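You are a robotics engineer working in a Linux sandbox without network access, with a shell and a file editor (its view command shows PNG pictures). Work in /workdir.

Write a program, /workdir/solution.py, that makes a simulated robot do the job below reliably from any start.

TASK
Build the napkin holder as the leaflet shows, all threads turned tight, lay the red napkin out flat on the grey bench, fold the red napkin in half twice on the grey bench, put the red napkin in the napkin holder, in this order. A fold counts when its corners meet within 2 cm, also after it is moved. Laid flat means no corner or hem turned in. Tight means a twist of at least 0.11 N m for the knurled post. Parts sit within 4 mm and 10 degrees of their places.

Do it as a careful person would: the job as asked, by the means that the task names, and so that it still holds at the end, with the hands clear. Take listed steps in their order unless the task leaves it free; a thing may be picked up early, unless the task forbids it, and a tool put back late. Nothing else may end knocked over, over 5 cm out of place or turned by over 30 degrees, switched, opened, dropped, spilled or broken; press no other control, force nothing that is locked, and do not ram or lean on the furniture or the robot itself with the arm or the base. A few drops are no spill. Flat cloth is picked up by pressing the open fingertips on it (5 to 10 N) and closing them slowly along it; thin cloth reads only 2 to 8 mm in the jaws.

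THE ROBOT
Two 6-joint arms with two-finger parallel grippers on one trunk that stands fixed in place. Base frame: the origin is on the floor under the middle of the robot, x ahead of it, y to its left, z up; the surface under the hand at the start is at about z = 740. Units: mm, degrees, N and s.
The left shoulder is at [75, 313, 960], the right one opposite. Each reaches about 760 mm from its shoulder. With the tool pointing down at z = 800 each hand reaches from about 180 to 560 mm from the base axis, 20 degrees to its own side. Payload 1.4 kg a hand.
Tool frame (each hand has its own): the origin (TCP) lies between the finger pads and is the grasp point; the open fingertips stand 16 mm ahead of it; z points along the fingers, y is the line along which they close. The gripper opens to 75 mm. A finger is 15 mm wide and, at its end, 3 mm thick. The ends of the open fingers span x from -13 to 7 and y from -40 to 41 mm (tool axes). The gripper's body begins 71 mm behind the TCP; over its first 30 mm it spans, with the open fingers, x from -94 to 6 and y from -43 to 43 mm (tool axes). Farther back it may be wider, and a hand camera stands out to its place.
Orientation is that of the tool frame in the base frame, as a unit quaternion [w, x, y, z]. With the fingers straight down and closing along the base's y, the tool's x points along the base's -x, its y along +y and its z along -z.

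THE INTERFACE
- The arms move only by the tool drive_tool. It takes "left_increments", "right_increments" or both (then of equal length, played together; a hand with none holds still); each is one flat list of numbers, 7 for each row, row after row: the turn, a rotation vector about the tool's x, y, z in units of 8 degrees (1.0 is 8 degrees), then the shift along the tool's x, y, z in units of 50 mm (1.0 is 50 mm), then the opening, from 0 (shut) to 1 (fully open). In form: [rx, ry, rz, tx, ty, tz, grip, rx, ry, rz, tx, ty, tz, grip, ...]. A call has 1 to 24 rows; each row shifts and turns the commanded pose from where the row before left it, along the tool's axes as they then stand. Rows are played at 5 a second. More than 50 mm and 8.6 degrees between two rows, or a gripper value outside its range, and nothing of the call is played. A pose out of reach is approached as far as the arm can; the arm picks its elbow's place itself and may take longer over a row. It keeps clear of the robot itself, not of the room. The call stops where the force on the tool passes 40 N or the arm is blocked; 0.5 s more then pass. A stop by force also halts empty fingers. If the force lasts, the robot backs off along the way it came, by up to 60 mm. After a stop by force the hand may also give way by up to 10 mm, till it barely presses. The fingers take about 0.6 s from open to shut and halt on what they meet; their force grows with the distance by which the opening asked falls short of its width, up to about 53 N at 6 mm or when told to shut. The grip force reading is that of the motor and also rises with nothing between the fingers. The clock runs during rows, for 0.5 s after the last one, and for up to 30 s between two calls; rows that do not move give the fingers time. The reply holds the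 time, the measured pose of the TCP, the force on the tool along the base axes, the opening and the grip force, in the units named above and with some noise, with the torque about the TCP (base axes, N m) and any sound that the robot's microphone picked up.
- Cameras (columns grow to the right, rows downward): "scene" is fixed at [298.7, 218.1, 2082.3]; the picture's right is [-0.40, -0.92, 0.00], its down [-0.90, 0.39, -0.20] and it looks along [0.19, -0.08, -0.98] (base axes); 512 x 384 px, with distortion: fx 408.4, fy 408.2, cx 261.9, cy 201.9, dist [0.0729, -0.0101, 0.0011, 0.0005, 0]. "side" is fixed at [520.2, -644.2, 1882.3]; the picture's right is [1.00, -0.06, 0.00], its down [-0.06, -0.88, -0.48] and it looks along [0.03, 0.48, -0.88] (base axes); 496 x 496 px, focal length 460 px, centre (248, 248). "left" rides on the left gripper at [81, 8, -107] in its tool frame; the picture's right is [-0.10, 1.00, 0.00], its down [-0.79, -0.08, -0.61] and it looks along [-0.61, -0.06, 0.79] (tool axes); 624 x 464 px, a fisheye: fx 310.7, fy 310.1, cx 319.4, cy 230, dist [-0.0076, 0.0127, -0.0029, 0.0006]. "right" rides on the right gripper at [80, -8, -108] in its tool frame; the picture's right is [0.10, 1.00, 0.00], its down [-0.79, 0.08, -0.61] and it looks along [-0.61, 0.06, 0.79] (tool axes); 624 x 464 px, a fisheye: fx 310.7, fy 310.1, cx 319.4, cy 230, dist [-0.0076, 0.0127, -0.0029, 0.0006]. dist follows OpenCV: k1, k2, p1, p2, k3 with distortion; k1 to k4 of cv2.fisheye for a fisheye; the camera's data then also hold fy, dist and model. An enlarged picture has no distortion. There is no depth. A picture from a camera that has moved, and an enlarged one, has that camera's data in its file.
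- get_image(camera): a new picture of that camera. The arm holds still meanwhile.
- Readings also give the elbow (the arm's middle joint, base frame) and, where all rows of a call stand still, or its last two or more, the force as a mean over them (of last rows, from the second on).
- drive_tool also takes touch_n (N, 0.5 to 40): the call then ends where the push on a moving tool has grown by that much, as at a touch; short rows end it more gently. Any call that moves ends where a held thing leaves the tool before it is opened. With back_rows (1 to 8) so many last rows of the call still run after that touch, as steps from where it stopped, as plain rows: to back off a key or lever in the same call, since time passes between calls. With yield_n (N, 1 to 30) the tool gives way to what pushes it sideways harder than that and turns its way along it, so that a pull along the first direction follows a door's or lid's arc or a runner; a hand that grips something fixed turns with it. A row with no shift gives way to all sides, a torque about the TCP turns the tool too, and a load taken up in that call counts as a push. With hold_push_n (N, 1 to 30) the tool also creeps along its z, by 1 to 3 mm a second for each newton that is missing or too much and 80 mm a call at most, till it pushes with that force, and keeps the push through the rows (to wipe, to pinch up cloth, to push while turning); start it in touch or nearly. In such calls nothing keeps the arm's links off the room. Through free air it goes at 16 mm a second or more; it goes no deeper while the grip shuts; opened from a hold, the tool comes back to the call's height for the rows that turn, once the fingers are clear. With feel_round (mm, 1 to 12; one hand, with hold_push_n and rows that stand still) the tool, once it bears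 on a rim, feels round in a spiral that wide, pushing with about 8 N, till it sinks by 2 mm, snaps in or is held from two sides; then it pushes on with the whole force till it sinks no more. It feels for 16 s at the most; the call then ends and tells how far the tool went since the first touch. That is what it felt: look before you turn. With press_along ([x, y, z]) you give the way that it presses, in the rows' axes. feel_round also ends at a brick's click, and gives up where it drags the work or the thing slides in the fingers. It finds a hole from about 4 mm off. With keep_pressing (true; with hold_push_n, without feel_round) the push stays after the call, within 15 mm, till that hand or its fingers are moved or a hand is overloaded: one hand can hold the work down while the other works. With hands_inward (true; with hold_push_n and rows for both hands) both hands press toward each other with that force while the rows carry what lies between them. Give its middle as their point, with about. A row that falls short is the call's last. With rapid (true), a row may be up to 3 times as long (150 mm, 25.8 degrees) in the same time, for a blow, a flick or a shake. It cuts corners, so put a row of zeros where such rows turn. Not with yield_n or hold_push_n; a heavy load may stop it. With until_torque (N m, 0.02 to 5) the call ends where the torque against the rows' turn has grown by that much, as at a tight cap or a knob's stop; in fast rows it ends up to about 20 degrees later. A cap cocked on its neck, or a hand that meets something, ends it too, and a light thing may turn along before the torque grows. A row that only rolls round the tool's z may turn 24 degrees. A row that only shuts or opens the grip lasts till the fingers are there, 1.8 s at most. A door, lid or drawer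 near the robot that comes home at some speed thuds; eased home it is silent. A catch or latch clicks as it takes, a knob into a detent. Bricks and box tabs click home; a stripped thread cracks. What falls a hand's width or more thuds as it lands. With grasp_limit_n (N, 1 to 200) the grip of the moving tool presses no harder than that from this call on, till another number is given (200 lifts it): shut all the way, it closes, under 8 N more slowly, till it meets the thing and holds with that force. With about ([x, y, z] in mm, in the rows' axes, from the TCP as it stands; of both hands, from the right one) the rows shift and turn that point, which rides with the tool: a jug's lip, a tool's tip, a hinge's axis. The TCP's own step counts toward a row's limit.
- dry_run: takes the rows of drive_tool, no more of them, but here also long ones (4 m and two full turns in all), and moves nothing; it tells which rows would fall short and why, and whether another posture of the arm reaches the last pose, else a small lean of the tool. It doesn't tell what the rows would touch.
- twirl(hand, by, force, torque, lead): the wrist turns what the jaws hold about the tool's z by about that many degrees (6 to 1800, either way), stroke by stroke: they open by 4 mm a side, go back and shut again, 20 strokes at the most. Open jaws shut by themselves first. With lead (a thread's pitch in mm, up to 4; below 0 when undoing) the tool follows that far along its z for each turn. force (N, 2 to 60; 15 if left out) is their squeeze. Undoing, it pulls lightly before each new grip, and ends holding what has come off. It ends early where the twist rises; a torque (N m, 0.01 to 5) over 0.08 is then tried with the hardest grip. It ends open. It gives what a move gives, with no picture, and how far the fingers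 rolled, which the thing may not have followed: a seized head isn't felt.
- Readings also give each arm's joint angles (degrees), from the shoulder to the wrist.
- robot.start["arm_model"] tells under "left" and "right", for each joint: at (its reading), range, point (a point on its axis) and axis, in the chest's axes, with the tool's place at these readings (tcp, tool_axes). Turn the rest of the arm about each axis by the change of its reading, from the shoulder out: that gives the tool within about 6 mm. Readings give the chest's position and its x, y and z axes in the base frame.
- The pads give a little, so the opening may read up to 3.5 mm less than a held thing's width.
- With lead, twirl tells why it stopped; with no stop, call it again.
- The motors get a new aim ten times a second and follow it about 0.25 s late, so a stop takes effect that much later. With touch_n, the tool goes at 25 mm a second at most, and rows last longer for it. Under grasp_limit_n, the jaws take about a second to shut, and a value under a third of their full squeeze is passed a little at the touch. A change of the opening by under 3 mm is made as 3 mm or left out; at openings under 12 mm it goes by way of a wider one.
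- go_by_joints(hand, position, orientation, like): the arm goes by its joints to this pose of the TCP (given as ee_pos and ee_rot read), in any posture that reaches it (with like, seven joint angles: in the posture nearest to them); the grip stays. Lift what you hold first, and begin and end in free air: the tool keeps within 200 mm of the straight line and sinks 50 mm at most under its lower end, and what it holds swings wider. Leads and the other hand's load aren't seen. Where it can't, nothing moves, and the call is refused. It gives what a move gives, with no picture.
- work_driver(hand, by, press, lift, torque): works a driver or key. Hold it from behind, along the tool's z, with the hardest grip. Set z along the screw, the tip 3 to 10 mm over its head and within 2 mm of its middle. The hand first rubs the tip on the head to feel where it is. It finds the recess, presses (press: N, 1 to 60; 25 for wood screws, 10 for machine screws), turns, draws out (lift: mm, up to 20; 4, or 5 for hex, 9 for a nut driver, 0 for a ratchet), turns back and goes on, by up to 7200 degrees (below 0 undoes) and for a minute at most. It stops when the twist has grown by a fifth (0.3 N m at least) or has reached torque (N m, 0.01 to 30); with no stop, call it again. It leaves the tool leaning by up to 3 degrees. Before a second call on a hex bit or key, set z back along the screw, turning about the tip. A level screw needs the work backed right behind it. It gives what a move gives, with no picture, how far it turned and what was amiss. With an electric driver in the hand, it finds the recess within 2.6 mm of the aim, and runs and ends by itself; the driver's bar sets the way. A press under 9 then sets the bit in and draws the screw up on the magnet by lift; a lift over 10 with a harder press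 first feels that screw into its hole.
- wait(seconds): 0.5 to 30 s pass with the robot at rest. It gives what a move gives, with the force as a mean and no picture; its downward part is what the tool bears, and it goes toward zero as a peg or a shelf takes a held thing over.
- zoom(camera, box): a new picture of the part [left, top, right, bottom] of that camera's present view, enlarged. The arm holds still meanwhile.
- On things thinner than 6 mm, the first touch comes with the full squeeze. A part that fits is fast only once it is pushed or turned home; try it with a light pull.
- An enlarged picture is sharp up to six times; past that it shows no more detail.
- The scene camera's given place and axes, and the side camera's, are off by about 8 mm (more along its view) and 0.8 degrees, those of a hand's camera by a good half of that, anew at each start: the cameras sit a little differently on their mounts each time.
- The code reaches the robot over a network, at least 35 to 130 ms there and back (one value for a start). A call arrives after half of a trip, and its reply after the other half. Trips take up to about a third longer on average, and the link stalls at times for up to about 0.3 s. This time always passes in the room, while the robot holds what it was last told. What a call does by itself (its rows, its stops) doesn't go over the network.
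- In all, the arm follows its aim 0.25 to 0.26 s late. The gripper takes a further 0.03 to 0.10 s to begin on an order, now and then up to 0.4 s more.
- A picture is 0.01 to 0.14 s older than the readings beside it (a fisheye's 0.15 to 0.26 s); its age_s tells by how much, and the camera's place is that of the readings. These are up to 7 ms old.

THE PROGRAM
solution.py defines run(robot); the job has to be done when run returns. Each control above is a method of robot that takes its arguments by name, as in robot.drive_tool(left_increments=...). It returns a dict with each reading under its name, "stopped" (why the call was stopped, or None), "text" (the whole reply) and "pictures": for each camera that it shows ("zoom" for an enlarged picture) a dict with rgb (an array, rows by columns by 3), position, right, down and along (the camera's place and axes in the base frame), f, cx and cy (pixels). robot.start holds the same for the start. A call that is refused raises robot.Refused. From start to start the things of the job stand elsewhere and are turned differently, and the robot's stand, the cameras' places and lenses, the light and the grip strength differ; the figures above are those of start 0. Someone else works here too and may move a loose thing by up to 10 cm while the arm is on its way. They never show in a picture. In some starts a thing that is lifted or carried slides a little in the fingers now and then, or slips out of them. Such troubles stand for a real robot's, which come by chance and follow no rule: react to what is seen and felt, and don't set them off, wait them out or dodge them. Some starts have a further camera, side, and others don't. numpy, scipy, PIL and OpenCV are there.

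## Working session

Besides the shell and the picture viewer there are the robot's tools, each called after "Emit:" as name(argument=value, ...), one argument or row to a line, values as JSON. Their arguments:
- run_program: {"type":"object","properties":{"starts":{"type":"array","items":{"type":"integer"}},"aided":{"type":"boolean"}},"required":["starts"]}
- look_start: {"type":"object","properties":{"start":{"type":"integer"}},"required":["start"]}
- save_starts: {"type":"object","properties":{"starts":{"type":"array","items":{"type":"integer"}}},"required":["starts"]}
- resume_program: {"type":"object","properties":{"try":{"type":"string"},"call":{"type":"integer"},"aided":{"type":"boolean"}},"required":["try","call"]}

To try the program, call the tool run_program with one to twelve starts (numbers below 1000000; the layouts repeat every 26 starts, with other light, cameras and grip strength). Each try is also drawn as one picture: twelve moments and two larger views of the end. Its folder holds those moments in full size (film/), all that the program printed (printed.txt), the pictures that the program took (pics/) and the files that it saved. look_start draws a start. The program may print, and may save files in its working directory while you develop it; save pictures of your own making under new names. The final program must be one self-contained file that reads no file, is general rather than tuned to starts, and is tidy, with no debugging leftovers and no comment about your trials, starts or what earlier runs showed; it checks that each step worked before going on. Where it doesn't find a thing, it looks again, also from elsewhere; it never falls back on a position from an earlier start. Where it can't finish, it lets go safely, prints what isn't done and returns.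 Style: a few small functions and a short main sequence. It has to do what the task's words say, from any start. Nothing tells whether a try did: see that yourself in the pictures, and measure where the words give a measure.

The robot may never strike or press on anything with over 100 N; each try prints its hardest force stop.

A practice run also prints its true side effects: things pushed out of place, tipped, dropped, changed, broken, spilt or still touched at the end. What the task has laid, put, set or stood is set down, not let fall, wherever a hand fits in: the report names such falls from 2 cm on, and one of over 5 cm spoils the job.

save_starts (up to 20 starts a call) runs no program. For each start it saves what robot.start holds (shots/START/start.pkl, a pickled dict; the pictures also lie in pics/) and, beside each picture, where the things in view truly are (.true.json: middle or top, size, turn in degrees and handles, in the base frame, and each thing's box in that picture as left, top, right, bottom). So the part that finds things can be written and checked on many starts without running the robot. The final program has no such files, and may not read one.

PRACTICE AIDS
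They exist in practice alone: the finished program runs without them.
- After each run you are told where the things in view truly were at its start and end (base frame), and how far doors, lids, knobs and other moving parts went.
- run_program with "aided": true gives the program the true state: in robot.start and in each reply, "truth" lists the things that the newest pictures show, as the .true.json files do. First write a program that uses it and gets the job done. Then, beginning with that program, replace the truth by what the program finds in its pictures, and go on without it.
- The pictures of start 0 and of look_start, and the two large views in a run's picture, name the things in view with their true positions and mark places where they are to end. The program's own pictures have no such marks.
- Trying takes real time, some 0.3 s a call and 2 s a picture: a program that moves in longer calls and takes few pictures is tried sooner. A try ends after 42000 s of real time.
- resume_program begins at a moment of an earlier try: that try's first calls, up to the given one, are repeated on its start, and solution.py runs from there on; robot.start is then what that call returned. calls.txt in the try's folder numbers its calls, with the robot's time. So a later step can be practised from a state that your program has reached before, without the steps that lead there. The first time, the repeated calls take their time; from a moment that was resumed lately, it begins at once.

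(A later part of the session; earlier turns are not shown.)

```bash
cd /workdir && ls && wc -l src/*.py tests/*.py | tail -40
```

```text
a.png
build.py
cache
ck.txt
dev
old
pics
py
runs
shots
solution.py
src
start0
tests
   326 src/e_parts.py
   634 src/f_assemble.py
    90 src/g_cloth.py
   234 src/h_handling.py
   106 src/i_napkin.py
    35 tests/air1.py
     6 tests/asm1.py
    10 tests/asm2.py
    30 tests/calib.py
    22 tests/close.py
    34 tests/cloth0.py
    26 tests/cloth1.py
    10 tests/cloth2.py
    52 tests/cloth3.py
    28 tests/cloth_common.py
    62 tests/common.py
   131 tests/common_old.py
    17 tests/dry1.py
    27 tests/dry2.py
    18 tests/dry3.py
     9 tests/find1.py
    45 tests/flat1.py
    13 tests/flat2.py
    13 tests/flat3.py
    19 tests/flat4.py
    20 tests/fling1.py
    31 tests/fold1.py
    23 tests/fold2.py
    14 tests/fold3.py
    23 tests/fold4.py
    46 tests/fold5.py
    20 tests/hang.py
    11 tests/look3.py
    31 tests/pinch1.py
    10 tests/pinch2.py
    45 tests/pinchlab.py
    17 tests/shake1.py
    16 tests/spread1.py
    10 tests/survey.py
  3354 total
```

```bash
cd /workdir && cat src/g_cloth.py
```

```text
# ---------------------------------------------------------------- seeing the napkin

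NAPKIN, CLOTH_Z = 368.0, BENCH_Z + 2
Tip = collections.namedtuple("Tip", "place ways angle true")  # a kink of the outline; `true` is near 1 at a flat corner of the napkin


def redness(logs):
    """High on the napkin, low on its stripes, and about nil on grey and on wood."""
    return logs @ np.float32([1.0, -1.7, 0.7])


def square_to(way):
    return np.array([-way[1], way[0]])


class Cloth:
    """The napkin as it lies in a plan of the bench."""

    def __init__(self, plan, grey):
        self.plan, cell = plan, plan.cell
        red = redness(plan.logs - grey)
        self.red = red = (red - np.median(red[plan.seen & (red < 0.2)])) * plan.seen
        strong = cv2.morphologyEx(np.uint8(red > 0.35), cv2.MORPH_OPEN, disc(3 / cell))
        mask = cv2.morphologyEx(strong, cv2.MORPH_CLOSE, disc(16 / cell)) | cv2.dilate(strong, disc(16 / cell)) & (red > 0.08)
        mask = np.uint8(cv2.GaussianBlur(np.float32(mask), (0, 0), 2 / cell) > 0.7)
        contour = max(cv2.findContours(mask, cv2.RETR_EXTERNAL, cv2.CHAIN_APPROX_NONE)[0], key=cv2.contourArea, default=None)
        require(contour is not None and cv2.contourArea(contour) * cell ** 2 > 8000, "the napkin is not in sight")
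        self.mask = cv2.drawContours(np.zeros_like(mask), [contour], 0, 1, -1)
        self.depth = cv2.distanceTransform(self.mask, cv2.DIST_L2, 5) * cell
        self.share = self.mask.sum() * (cell / NAPKIN) ** 2
        self.centre = plan.place(np.argwhere(self.mask).mean(0))
        line = ndimage.gaussian_filter1d(plan.place(contour[:, 0, ::-1]), 1.5, axis=0, mode="wrap")
        gone = np.r_[0, np.cumsum(norm(np.diff(line, axis=0)))]
        self.outline = np.stack([np.interp(np.arange(0, gone[-1]), gone, c) for c in line.T], -1)
        slope = sum(part * cv2.Sobel(cv2.GaussianBlur(red, (0, 0), 1.5 / cell), -1, *order) for part, order in ((1, (0, 1)), (1j, (1, 0))))
        self.weave = slope ** 4 / (np.abs(slope) ** 2 + 1e-6) * (self.depth > 5)

    def read(self, image, points):
        cells = self.plan.cells(points)[..., ::-1]
        return sample(np.float32(image), cells.reshape(len(cells), -1, 2)).reshape(cells.shape[:-1])

    def squareness(self, where, way):
        """From -1 to 1, how well the stripes in a part of the plan run along and across a direction."""
        weave = self.weave[where]
        return (weave.sum() / complex(*unit(way)) ** 4).real / (np.abs(weave).sum() + 1e-3)

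    def tips(self, arm=26):
        ahead, behind = (unit(np.roll(self.outline, s, 0) - self.outline) for s in (-arm, arm))
        angles = np.degrees(np.arccos(np.clip((ahead * behind).sum(1), -1, 1)))
        angles[self.read(self.mask, self.outline + 8 * unit(ahead + behind)) < 0.5] = 180
        return [self.tip(i, angles[i]) for i in np.flatnonzero((angles == ndimage.minimum_filter1d(angles, arm, mode="wrap")) & (angles < 155))]

    def tip(self, index, angle):
        sides = [np.take(self.outline, index + s * np.arange(8, 52), 0, mode="wrap") for s in (1, -1)]
        ways = np.array([unit(side[22:].mean(0) - side[:22].mean(0)) for side in sides])
        bent = max(np.ptp(side @ square_to(way)) for side, way in zip(sides, ways))
        place = sides[0].mean(0) + ways[0] * np.linalg.lstsq(np.c_[ways[0], -ways[1]], sides[1].mean(0) - sides[0].mean(0), rcond=None)[0][0]
        stripes = self.squareness(norm(self.plan.points[..., :2] - place) < 70, turn(Z, 45)[:2, :2] @ ways.sum(0))
        flaws = np.array([abs(ways[0] @ ways[1]) / 0.35, bent / 7, norm(place - self.outline[index]) / 12, (1 - stripes) / 0.7])
        return Tip(place if flaws[2] < 0.7 else self.outline[index], ways, angle, float(np.exp(-(flaws ** 4).sum())))

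    def rectangle(self):
        """The pose of the smallest rectangle round the napkin, with y along its longer sides, and its size."""
        middle, size, angle = cv2.minAreaRect(np.float32(self.outline))
        return flat_pose(*middle, angle + 90 * (size[0] > size[1])), np.sort(size)


def find_napkin(room):
    """Look at the napkin from above, with the hands out of the way."""
    park(room, *room.rig.hands)
    wide = room.rig.overview()
    outline = Cloth(bench_plan(room, wide, CLOTH_Z, 2.0), room.grey).outline
    low, high = outline.min(0) - 30, outline.max(0) + 30
    near = room.rig.zoom(wide, box(*zip(low, high), (CLOTH_Z,)))
    return Cloth(Plan(near, CLOTH_Z, low, high, 1.0), room.grey)


def seen_shift(hand, cloth, place, guess, reach=18):
    """How far the hand's own camera finds the cloth round a place from where the plan has it."""
    view = hand.picture()
    plan = Plan(view, CLOTH_Z, place + guess[:2] - 64, place + guess[:2] + 64, 1.0)
    valid = plan.seen & ~shaded(plan, view, place_balls(hand.pose, hand_balls(hand.width)[:-8]))
    points = np.dstack(np.mgrid[:128 + 2 * reach, :128 + 2 * reach]) + plan.low - reach - guess[:2]
    scores = cv2.matchTemplate(cloth.read(cloth.red, points), cv2.GaussianBlur(redness(plan.logs), (0, 0), 1.5), cv2.TM_CCOEFF_NORMED, mask=np.uint8(valid))
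    best = np.unravel_index(np.nan_to_num(scores).argmax(), scores.shape)
    print("   seen", hand.name, reach - np.array(best), scores[best], valid.mean())
    return guess + np.r_[reach - np.array(best), 0.0] * (scores[best] > 0.75)
```

```bash
cd /workdir && cat src/h_handling.py
```

```text
# ---------------------------------------------------------------- carrying the napkin
# Pinches hold the ends of a ridge. A ridge's pose has y along the ridge and x toward the cloth that trails.

FINGERTIPS = np.array([0.0, 0.0, 16.0])
PINCH_OPENING, PINCH_PRESS, PLEAT = 42.0, 12.0, 1.1  # jaws that are closer than PLEAT hold no pleat
LEANS = np.arange(0, 101, 2.5)

# Where a ridge goes as the hanging cloth is pulled out: back and up from its last place, in hanging lengths, and the fingers' lean.
# It hangs at the first two stops, goes fast through the next three, and touches down through the rest.
HEM_PULL = [(1.1, 1.09, 40), (1.1, 1.02, 40), (0.73, 0.9, 32), (0.41, 0.62, 16), (0.17, 0.28, 0), (0.04, 0.1, -15), (0, 0.045, -20)]
ROUGH_PULL = [(0.98, 1.12, 0), (0.98, 1.0, 0), (0.66, 0.86, -8), (0.36, 0.6, -16), (0.14, 0.27, -20), (0.03, 0.1, -20), (0, 0.04, -20)]
FOLD_PULL = [(1.24, 1.2, 15), (1.24, 1.03, 15), (0.7, 0.91, 18), (0.29, 0.52, 22), (0.11, 0.24, 26), (0, 0.06, 30)]


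def within_reach(hand, tools, most=14.0, slack=5.0):
    """The tool poses, leaning outward about the fingertips as far as the reach needs, by `most` from one to the next."""
    tips = tools[:, :3, 3] + tools[:, :3, :3] @ FINGERTIPS
    axes = unit(np.cross((tips - shoulder(hand.side)) * [1, 1, 0], Z))

    def leant(leans):
        turns = Rotation.from_rotvec((axes * leans[..., None]).reshape(-1, 3), degrees=True).as_matrix()
        out = np.tile(tools, (len(leans), 1, 1, 1))
        out[..., :3, :3] = turns.reshape(len(leans), -1, 3, 3) @ tools[:, :3, :3]
        out[..., :3, 3] = tips - out[..., :3, :3] @ FINGERTIPS
        return out

    room = hand.slack(leant(LEANS[:, None]))
    need = LEANS[np.argmax(room >= np.minimum(slack, room.max(0)), 0)]
    order = np.arange(len(need))
    return leant((need - most * np.abs(order[:, None] - order)).max(1)[None])[0], need


def hands_apart(rig, lefts, rights):
    """The least gap between the two arms, over pairs of tool poses."""
    gaps = []
    for tools in zip(lefts, rights):
        a, b = (arm_balls(hand, tool, PINCH_OPENING) for hand, tool in zip(rig.hands, tools))
        gaps.append(ball_gap(a[a[:, 3] > 7], b[b[:, 3] > 7]))
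    return min(gaps)


def sweep(rig, stops, step=30.0, **options):
    """Move hands together through poses, given as equally long lists."""
    paths = {hand: [] for hand in stops}
    last = {hand: hand.aim for hand in stops}
    for goals in zip(*stops.values()):
        count = max(len(hand.line(goal, step, last[hand])) for hand, goal in zip(stops, goals))
        for hand, goal in zip(stops, goals):
            paths[hand] += [(blend(last[hand], goal, (i + 1) / count), hand.opening) for i in range(count)]
            last[hand] = goal
    return rig.drive(paths, **options)


def bench_room(room, points, overhang=0.0):
    """How far points of the bench top are from its edges and from the things on it."""
    edges = (BENCH_SIZE / 2 + overhang - np.abs(carry(inv(room.bench), points)[..., :2])).min(-1)
    things = room.clutter + [Block(room.holder, (HOLDER_HALF, HOLDER_HALF, 99)), Block(room.board, (*BOARD_HALF, 99))]
    return np.min([edges] + [block.distance(points) for block in things], 0)


def free_place(room, size, yaw, wanted, overhang=0.0):
    """A place for a rectangle of cloth, clear of other things and near a wanted point."""
    spots = carry(turn(Z, yaw), box(*(np.linspace(-s / 2, s / 2, 11) for s in size), (0,)))
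    middles = box(np.arange(300, 620, 10), np.arange(-200, 240, 10), (CLOTH_Z,))
    margins = bench_room(room, middles[:, None] + spots, overhang).min(1)
    scores = np.minimum(margins, 18 + margins / 10) - norm((middles[:, :2] - wanted) * [0.15, 0.05])
    return flat_pose(*middles[scores.argmax(), :2], yaw, CLOTH_Z)


Pinch = collections.namedtuple("Pinch", "place closing cost exact skew", defaults=(0.0, True, 0.0))  # skew: of the cloth there, to the ridge


class Carry:
    """A way for the hands to take the napkin by a ridge and bring that through `stops`. `pinches` gives the choices for each of its ends."""

    def __init__(self, room, pinches, inward, widest=0.0):
        self.room, self.grips, self.cost = room, {}, np.inf
        places = np.array([choices[0].place for choices in pinches])
        if len(places) == 2:
            inward = square_to(places[1] - places[0]) * np.sign(square_to(places[1] - places[0]) @ inward)
        self.start = flat_pose(*places.mean(0), heading(inward), CLOTH_Z)
        self.span = self.width = norm(places[-1] - places[0])
        self.widest = max(widest, self.span) * (len(places) - 1)
        self.pinches = {np.sign(square_to(inward) @ (choices[0].place - places.mean(0))): choices for choices in pinches}
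        self.shifts = dict.fromkeys(room.rig.hands, 0.0)

    def tools(self, hand, sign, pinch, grip, span):
        righting = swivel(Z, -pinch.skew * np.clip(np.arange(len(self.stops) - 1) / 2, 0, 1))
        tools, leans = within_reach(hand, moved(self.stops[1:] @ shift(y=sign * span / 2) @ righting @ grip, self.shifts[hand]))
        return np.r_[[self.start @ shift(y=sign * self.span / 2) @ grip], tools], leans

    def ways(self, hand, sign, most=9):
        """The cheapest ways in which a hand can carry one end: (cost, tool poses, pinch, grip)."""
        found = []
        options = [(pinch.cost + (lean / 13) ** 2, pinch, flat_pose(*pinch.place, heading(pinch.closing), CLOTH_Z) @ turn(X, lean) @ turn(Z, yaw) @ DOWN @ pose(-FINGERTIPS))
                   for pinch in self.pinches[sign] for lean in (0, 10, -10, 20, -20, 30, -30, 40, -40) for yaw in (90, -90)]
        for cost, pinch, tool in sorted(options, key=lambda option: option[0]):
            if len(found) < most and hand.slack(tool) > 2.5:
                grip = inv(self.start @ shift(y=sign * self.span / 2)) @ tool
                tools, leans = (np.concatenate(part) for part in zip(*[self.tools(hand, sign, pinch, grip, span) for span in {self.span, self.widest}]))
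                margin = hand.slack(tools).min()
                if margin > 1:
                    margin = min(margin, self.room.clearance(hand, moved(tools, 8 * Z), PINCH_OPENING, other=False).min())
                if margin > 1:
                    found.append((cost + leans.max() / 6 + leans[-1] / 4 + 2 * max(0, 5 - margin), tools, pinch, grip))
        return found

    def plan(self, hand=None):
        """Choose the grips, for both hands or for the given one; the cost stays infinite where there are none."""
        hands = [hand] if hand else self.room.rig.hands
        signs = [0] if hand else [hand.side * np.sign(self.stops[:, 1, 1].sum()) for hand in hands]
        for ways in sorted(itertools.product(*map(self.ways, hands, signs)), key=lambda ways: sum(way[0] for way in ways)):
            cost = sum(way[0] for way in ways)
            if cost < self.cost and len(ways) == 2:
                gap = hands_apart(self.room.rig, ways[0][1], ways[1][1])
                cost += np.inf if gap < 6 else max(0, 25 - gap) / 2
            if cost < self.cost:
                self.cost, self.grips = cost, {hand: (sign, *way[2:]) for hand, sign, way in zip(hands, signs, ways)}
        return self

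    def paths(self, first, last=None):
        return {hand: self.tools(hand, *grip, self.width)[0][first:last] for hand, grip in self.grips.items()}


class Drape(Carry):
    """Pinch the napkin, lift it till it hangs, and pull it out on the bench. As the jaws open by `parting`, the trailing finger stands still."""

    def __init__(self, room, pinches, inward, end, depth, pull, parting=18.0, widest=0.0):
        super().__init__(room, pinches, inward, widest)
        self.end, self.pull, self.parting = end, pull, parting
        hang, height = end @ shift(pull[0][0] * depth), pull[0][1] * depth + 45
        lift = [blend(self.start, hang, share) @ shift(z=z) @ turn(Y, -share * pull[0][2])
                for share, z in ((0, 0), (0, 50), (0.2, 0.55 * height), (0.4, height), (0.7, height), (1, height))]
        lay = [end @ shift(x * depth, 0, z * depth) @ turn(Y, -lean) for x, z, lean in pull]
        self.stops = np.array(lift + lay + [lay[-1] @ shift(-parting / 2, 0, z) for z in (0, 50)])

    def held(self):
        return all(hand.width > PLEAT for hand in self.grips)

    def play(self, cloth):
        rig = self.room.rig
        self.shifts = pinch_up(self.room, cloth, {hand: (path[0], self.grips[hand][1]) for hand, path in self.paths(0, 1).items()})
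        print("   lift", sweep(rig, self.paths(1, 6), 40), [hand.width for hand in self.grips])
        if self.widest > self.span and self.held():
            self.stretch()
        sweep(rig, self.paths(6, 7))
        rig.update(rig.robot.wait(seconds=1.0))
        watch_hang(self)
        sweep(rig, self.paths(7, 8), 15)
        print("   pull", rig.drive({hand: [(tool, 0) for tool in path] for hand, path in self.paths(8, 11).items()}, rapid=True))
        print("   down", sweep(rig, self.paths(11, -2), 14), [hand.width for hand in self.grips])
        watch_down(self)
        shares = np.linspace(0, 1, 2 + int(self.parting / 15))[1:]
        rig.drive({hand: [(blend(*path[:2], share), share * self.parting) for share in shares] + [(blend(*path[1:], share), self.parting) for share in (0, 0.4, 1)]
                   for hand, path in self.paths(-3).items()})

    def stretch(self):
        """Move the hands apart till the soft arms begin to lag, as the cloth between them comes taut."""
        left, right = self.room.rig.hands
        lags = [norm(at(left.aim) - at(right.aim)) - norm(at(left.pose) - at(right.pose))]
        while self.width < self.widest and self.held() and lags[-1] < min(lags) + 7:
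            self.width = min(self.width + 12, self.widest)
            sweep(self.room.rig, self.paths(5, 6))
            lags.append(norm(at(left.aim) - at(right.aim)) - norm(at(left.pose) - at(right.pose)))
        self.width -= max(0, lags[-1] - min(lags) - 5)
        print("   stretch", round(self.span), round(self.width), np.round(lags), left.width, right.width)


class Slide(Carry):
    """Press a fingertip of each hand on the napkin, and turn and shift it on the bench."""

    def __init__(self, room, start, end, span):
        spots = carry(start, [(0, span / 2, 0), (0, -span / 2, 0)])[:, :2]
        super().__init__(room, [[Pinch(spot, way) for way in start[:2, :2].T] for spot in spots], start[:2, 0])
        self.stops = np.array([blend(start, end, share) for share in np.linspace(0, 1, 17)])

    def play(self, cloth):
        rig, paths = self.room.rig, self.paths(0)
        for hand, path in paths.items():
            travel(self.room, hand, moved(path[0], 45 * Z), 0)
        sweep(rig, {hand: [moved(path[0], 6 * Z)] for hand, path in paths.items()}, 20)
        rig.settle({hand: moved(path[0], 6 * Z) for hand, path in paths.items()}, 2.0, 1)
        steps = [(0, 3, 0), (0, 0, 0), (0, 0, 2), (0, 0, 4), *((i, 0, 6) for i in range(len(self.stops))), (-1, 0, 6)]
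        rig.drive({hand: [(hand.pushing(moved(path[i], rise * Z), -force * Z, FINGERTIPS), 0) for i, rise, force in steps] for hand, path in paths.items()})
        sweep(rig, {hand: [moved(hand.pose, rise * Z) for rise in (0, 10, 50)] for hand in paths}, 20)


def watch_hang(drape):
    pass


def watch_down(drape):
    pass


def pinch_up(room, cloth, targets):
    """Pinch a pleat with each hand at its (tool pose, pinch); returns by how much the hands' own cameras corrected these."""
    rig, shifts = room.rig, {hand: np.zeros(3) for hand in targets}
    for hand, (tool, _) in targets.items():
        travel(room, hand, moved(tool, 45 * Z), PINCH_OPENING)
    for tilt in (1.5, 3.0, 0.0):
        tools = {hand: moved(tool @ pose(FINGERTIPS) @ turn(X, tilt * np.sign(tool[:2, 1] @ pinch.closing)) @ pose(-FINGERTIPS), 4 * Z)
                 for hand, (tool, pinch) in targets.items()}
        sweep(rig, {hand: [moved(tool, shifts[hand])] for hand, tool in tools.items()}, 20)
        rig.settle({hand: moved(tool, shifts[hand]) for hand, tool in tools.items()}, 2.0, 1)
        shifts.update({hand: seen_shift(hand, cloth, pinch.place, shifts[hand]) for hand, (_, pinch) in targets.items() if pinch.exact})
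        if any(hand.slack(moved(tool, shifts[hand])) < 0 for hand, tool in tools.items()):
            break
        rig.settle({hand: moved(tool, shifts[hand]) for hand, tool in tools.items()}, 1.3, 3)
        press_and_close(rig, list(tools))
        print("   pinched", tilt, [(hand.name, hand.width) for hand in tools])
        targets = {hand: target for hand, target in targets.items() if hand.width < PLEAT}
        if not targets:
            return shifts
        let_go(rig, targets, 10)
    let_go(rig, shifts, 60)
    raise Mishap("a pinch did not take")


def press_and_close(rig, hands):
    """Press the open fingertips on the cloth and close them slowly, with a jiggle that keeps the joints from sticking."""
    rests = {hand: moved(hand.aim, -6 * Z) for hand in hands}
    pressed = {hand: [hand.pushing(rest, -share * PINCH_PRESS * Z, FINGERTIPS) for share in (0, 0.3, 0.6, 1, 1)] for hand, rest in rests.items()}
    rig.drive({hand: [(tool, PINCH_OPENING) for tool in tools] for hand, tools in pressed.items()})
    widths = [*np.arange(PINCH_OPENING - 5, 11, -5), 0, 0]
    if rig.drive({hand: [(tools[-1] @ shift(0.6 * (i % 2)), width) for i, width in enumerate(widths)] for hand, tools in pressed.items()}):
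        rig.drive({hand: [(tools[-1], hand.width)] * 2 + [(tools[-1], 0)] * 3 for hand, tools in pressed.items()})
    sweep(rig, {hand: [rest] for hand, rest in rests.items()}, 15)


def let_go(rig, hands, height):
    rig.drive({hand: [(backed(hand.aim, by), width) for by, width in ((6, hand.opening), (6, PINCH_OPENING), (6, PINCH_OPENING), (height, PINCH_OPENING))] for hand in hands})
```

```bash
cd /workdir && cat src/i_napkin.py && cat tests/cloth_common.py tests/fold5.py
```

```text
# ---------------------------------------------------------------- spreading and folding the napkin

HEM_INSET = 7.0 + PINCH_OPENING / 2  # from the held hem to the middle of a pinch
SIDE_INSET = 11.0


def tip_pinches(cloth, tip, inward, neat):
    """The ways to pinch at a tip of the outline, for a ridge that has the cloth on its inward side."""
    pinches = []
    if tip.true > 0.4:
        hem, side = sorted(tip.ways, key=lambda way: way @ inward)
        skew = wrap(heading(side) - heading(inward))
        pinches += [Pinch(tip.place + SIDE_INSET * hem + HEM_INSET * side, turn(Z, by)[:2, :2] @ side, abs(by) / 2, True, skew) for by in (0, 12, -12)]
    spots = tip.place + box(range(-50, 51, 3), range(-50, 51, 3), (0,))[:, :2]
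    for by in () if neat else (0, 30, -30, 60, -60, 90):
        closing = turn(Z, by)[:2, :2] @ inward
        depth = np.minimum(*(cloth.read(cloth.depth, spots + s * PINCH_OPENING / 2 * closing) for s in (1, -1)))
        misses = norm(spots - tip.place) + 50 * np.maximum(0, 10 - depth)
        pinches.append(Pinch(spots[misses.argmin()], closing, abs(by) / 8 + misses.min() / 4, False))
    return sorted(pinches, key=lambda pinch: pinch.cost)


def holds(room, cloth):
    """Pairs of tips by which to lift the napkin, with their promise: true corners, a hem between them, and a wide span."""
    for a, b in itertools.combinations(cloth.tips, 2):
        span, along = norm(b.place - a.place), unit(b.place - a.place)
        inward = square_to(along) * np.sign((cloth.centre - a.place) @ square_to(along))
        beyond = ((a.place - cloth.outline) @ inward).max()
        hem = max(tip.true * (max(tip.ways @ way) > 0.97) for tip, way in ((a, along), (b, -along))) * (beyond < 20)
        if 150 < span < NAPKIN + 25:
            yield 100 * (a.true + b.true) + 70 * hem + 0.4 * span - 0.7 * beyond - 0.3 * (a.angle + b.angle) + 10 * room.whims(()), a, b, inward


def plan_spread(room, cloth, may_finish):
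    """The most promising lift. Held by two true corners, the napkin is pulled toward the robot and should come to lie flat.
    Else it is pulled away, which leaves the corners that hung lowest near at hand."""
    yaw, depth = heading(room.bench[:, 0]), NAPKIN - HEM_INSET - PINCH_OPENING / 2
    toward = free_place(room, (NAPKIN, NAPKIN), yaw, (410, 20)) @ shift(NAPKIN / 2 - depth)
    away = free_place(room, (depth, NAPKIN + 50), yaw + 180, (440, 30)) @ shift(-depth / 2)
    best = (-np.inf, None)
    for promise, a, b, inward in sorted(holds(room, cloth), key=lambda hold: -hold[0])[:40]:
        for neat in (True, False)[not (may_finish and min(a.true, b.true) > 0.4 and inward[0] > 0):]:
            if promise + 100 * neat - 15 > best[0]:
                pinches = [tip_pinches(cloth, tip, inward, neat) for tip in (a, b)]
                way = (inward, toward, depth, HEM_PULL) if neat else (-inward * np.sign(inward[0]), away, depth, ROUGH_PULL)
                drape = Drape(room, pinches, *way, 55.0, NAPKIN + 10).plan()
                print("   hold", a.place.round(), b.place.round(), round(a.true, 1), round(b.true, 1), round(promise), round(heading(inward)), neat, drape.cost)
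                best = max(best, (promise + 100 * neat - drape.cost, drape), key=lambda choice: choice[0])
    for tip in sorted(cloth.tips, key=lambda tip: tip.angle - 100 * tip.true + 10 * room.whims(())):
        for hand in room.rig.hands if best[1] is None else ():
            drape = Drape(room, [tip_pinches(cloth, tip, unit(cloth.centre - tip.place), False)], -X[:2], away, depth, ROUGH_PULL, 55.0).plan(hand)
            best = max(best, (-drape.cost, drape), key=lambda choice: choice[0])
    require(best[1], "no part of the napkin is within reach")
    return best[1]


def flat_corners(cloth):
    """The four corners, in turn, if the napkin lies flat with no corner or hem turned in."""
    corners = np.array([tip.place for tip in cloth.tips if tip.true > 0.3])
    if len(corners) == 4 and cloth.share > 0.985:
        hems = np.linspace(corners, np.roll(corners, 1, 0), 24)
        if norm(hems[-1] - hems[0]).min() > NAPKIN - 18 and norm(hems[..., None, :] - cloth.outline).min(-1).max() < 12:
            return corners
    return None


def middle_pinch(cloth, middle, inward, inset):
    """The pinch astride the stripe that runs in from the middle of an edge."""
    along = square_to(inward) * np.sign(square_to(inward)[0])
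    spots = middle + np.arange(-20, 21)[:, None] * along
    reds = sum(cloth.read(cloth.red, spots + depth * inward) for depth in range(16, 40, 3))
    line = spots[ndimage.gaussian_filter1d(reds, 2.5).argmin()] + np.arange(-5, 60)[:, None] * inward
    return Pinch(line[np.argmax(cloth.read(cloth.depth, line) >= inset)], along)


def fold_drape(room, pinches):
    """Lift the napkin by its middle line, so that the halves hang side by side, and pull them out together."""
    depth, span = (NAPKIN - PINCH_OPENING) / 2, norm(pinches[0].place - pinches[1].place)
    middle = free_place(room, (NAPKIN / 2, span + 50), heading(room.bench[:, 0]), (400, 0))
    return Drape(room, [[pinch] for pinch in pinches], middle[:2, 0], middle @ shift(NAPKIN / 4 - depth), depth, FOLD_PULL).plan()


def plan_fold(room, cloth, second):
    frame, size = cloth.rectangle()
    across = 0 if second else np.abs(frame[1, :2]).argmax()
    way = frame[:2, across]
    way = way * np.sign(way[0]) if second else way
    insets = (28, 14) if second else (SIDE_INSET, SIDE_INSET)
    return fold_drape(room, [middle_pinch(cloth, at(frame)[:2] + s * size[across] / 2 * way, -s * way, inset) for s, inset in zip((1, -1), insets)])


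def plan_turn(room, cloth):
    """Turn the once folded napkin on the bench, so that both hands reach the middle of its long edges."""
    start = cloth.rectangle()[0]
    start = flat_pose(*at(start)[:2], heading(start[:, 0] * np.sign(start[0, 0])), CLOTH_Z)
    best = (np.inf, None)
    for by in (45, -45, 60, -60, 75, -75):
        end = free_place(room, (NAPKIN / 2, NAPKIN), heading(room.bench[:, 0]) + by, (390, 40 - 80 * np.sign(by)), 45)
        fold = fold_drape(room, [Pinch(carry(end, (x, 0, 0))[:2], end[:2, 1]) for x in (NAPKIN / 4 - 28, 14 - NAPKIN / 4)])
        slide = Slide(room, start, end, 210).plan()
        print("   turn", by, at(end), slide.cost, fold.cost)
        best = min(best, (slide.cost / 2 + fold.cost + 2 * room.whims(()), slide), key=lambda choice: choice[0])
    require(best[1], "the folded napkin cannot be turned")
    return best[1]
def loose_blocks(room):
    """dev: unassembled parts as obstacles, from the truth"""
    out = []
    for t in room.rig.robot.truth:
        if 'centre' in t and t['name'] in ('wire rail', 'name plate', 'knurled post'):
            half = {'wire rail': (5, 85, 72), 'name plate': (40, 5, 50), 'knurled post': (22, 22, 30)}[t['name']]
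            out.append(Block(flat_pose(*(np.array(t['centre']) + room.off)[:2], t['yaw']), half))
    return out
def unbuilt(robot):
    room = surveyed(robot); park(room, *room.rig.hands); find_clutter(room); room.heap = []
    room.clutter += loose_blocks(room)
    return room
_zoom = Rig.zoom
def _zoom2(s, *a, **k):
    s.last_zoom = _zoom(s, *a, **k); return s.last_zoom
Rig.zoom = _zoom2
def look(room, name):
    c = find_napkin(room); z = room.rig.last_zoom
    z.truth = things(room.rig, 'red napkin'); z.grey = room.grey; z.off = room.off; keep(z, name); c.view = z; c.name = name
    c.open = z.truth[0]['lies_open'] if z.truth else -1; c.tc = np.array(z.truth[0]['own_corners']) + room.off if z.truth else np.zeros((4, 3))
    checkpoint(room, name); clock(room, f'{name} open {c.open} share {c.share:.2f}')
    return c
def mark(c, d):
    p = [g[1].place for g in d.grips.values()]; c.view.marks = [(p[0], p[-1])] + [(g[1].place - 19 * g[1].closing, g[1].place + 19 * g[1].closing) for g in d.grips.values()]; keep(c.view, c.name)
    print('   plan', round(d.cost), [(h.name, at(t[0])[:2].round().tolist(), round(heading(t[0][:3, 0])), [round(float(np.degrees(np.arccos(-p[2, 2])))) for p in t[[0, 6, -1]]]) for h, t in {h: d.tools(h, *g, d.span)[0] for h, g in d.grips.items()}.items()], at(d.end).round())
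def gaps(tc): return [round(float(norm(tc[a] - tc[b]))) for a, b in itertools.combinations(range(4), 2)]
def relink(room):
    for p in room.parts: p.kind = {'post': POST, 'rail': RAIL}.get(p.kind.name, PLATE); p.balls = p.kind.balls
PULLS = [[(1.1, 1.09, 40), (1.1, 1.02, 40), (0.73, 0.9, 32), (0.41, 0.62, 16), (0.17, 0.28, 0), (0.04, 0.1, -15), (0, 0.045, -20)],
         [(1.15, 1.09, 40), (1.15, 1.02, 40), (0.8, 0.89, 32), (0.5, 0.6, 16), (0.27, 0.27, 0), (0.1, 0.11, -15), (0, 0.055, -20)],
         [(1.15, 1.09, 40), (1.15, 1.02, 40), (0.8, 0.89, 32), (0.5, 0.6, 16), (0.27, 0.27, 0), (0.07, 0.1, -25), (0, 0.02, -35)],
         [(1.1, 1.09, 40), (1.1, 1.02, 40), (0.71, 0.91, 36), (0.38, 0.62, 25), (0.12, 0.28, 12), (-0.03, 0.135, 7), (-0.06, 0.09, 5), (-0.03, 0.03, 3), (0, 0.005, 0)]]
tag = ['']
def snap(room, name, cams):
    for cam in cams:
        v = room.rig.picture(cam) if cam == 'side' else getattr(room.rig, cam).picture()
        v.truth = things(room.rig, 'red napkin'); v.off = room.off; v.hands = [(h.pose, h.width) for h in room.rig.hands]; keep(v, f'{tag[0]}_{name}_{cam}')
def watch_hang(d):
    if d.pull is FOLD_PULL: snap(d.room, 'hang', ['side'])
def watch_down(d):
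    if d.pull is not ROUGH_PULL: snap(d.room, 'down', ['side'] if d.pull is FOLD_PULL else ['right'])
_pinch_up = pinch_up
def pinch_up(room, cloth, targets):
    out = _pinch_up(room, cloth, targets)
    if tag[0][0] == 'f': snap(room, 'pinch', ['left', 'right'])
    return out
def pair_gaps(tc): return sorted(gaps(tc))
def folds(room, c, story):
    room.mishaps = 0; tag[0] = 'f1'
    d = plan_fold(room, c, False); mark(c, d); d.play(c)
    c = look(room, 'f1'); story.append(f'f1 {pair_gaps(c.tc)[:2]} {c.rectangle()[1].round()}')
    plan_turn(room, c).play(c)
    c = look(room, 't'); story.append(f't {pair_gaps(c.tc)[:2]} {c.rectangle()[1].round()}'); tag[0] = 'f2'
    d = plan_fold(room, c, True); mark(c, d); d.play(c)
    c = look(room, 'f2'); story.append(f'f2 {pair_gaps(c.tc)} {c.rectangle()[1].round()}')
@guard
def run(robot):
    global HEM_PULL
    room = unbuilt(robot); story = []; neat = False; v = start_no()
    try:
        for k in range(9):
            c = look(room, f'r{k}'); story.append(f'{c.open}'); tag[0] = f'r{k}'
            if flat_corners(c) is not None:
                story.append('FLAT')
                if k >= 5: break
            if k == 8: return
            try:
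                HEM_PULL = PULLS[v % 4]
                d = plan_spread(room, c, not neat or c.share > 0.9); mark(c, d); neat = d.pull is HEM_PULL
                story.append((f'N{v % 4}' if neat else 'r') + '*' * (len(d.grips) == 1)); v += neat; d.play(c)
            except Mishap as e:
                print(e); story.append(f'[{str(e)[:22]}]'); room.mishaps += 1
        folds(room, c, story)
    finally: say(' '.join(story))
```

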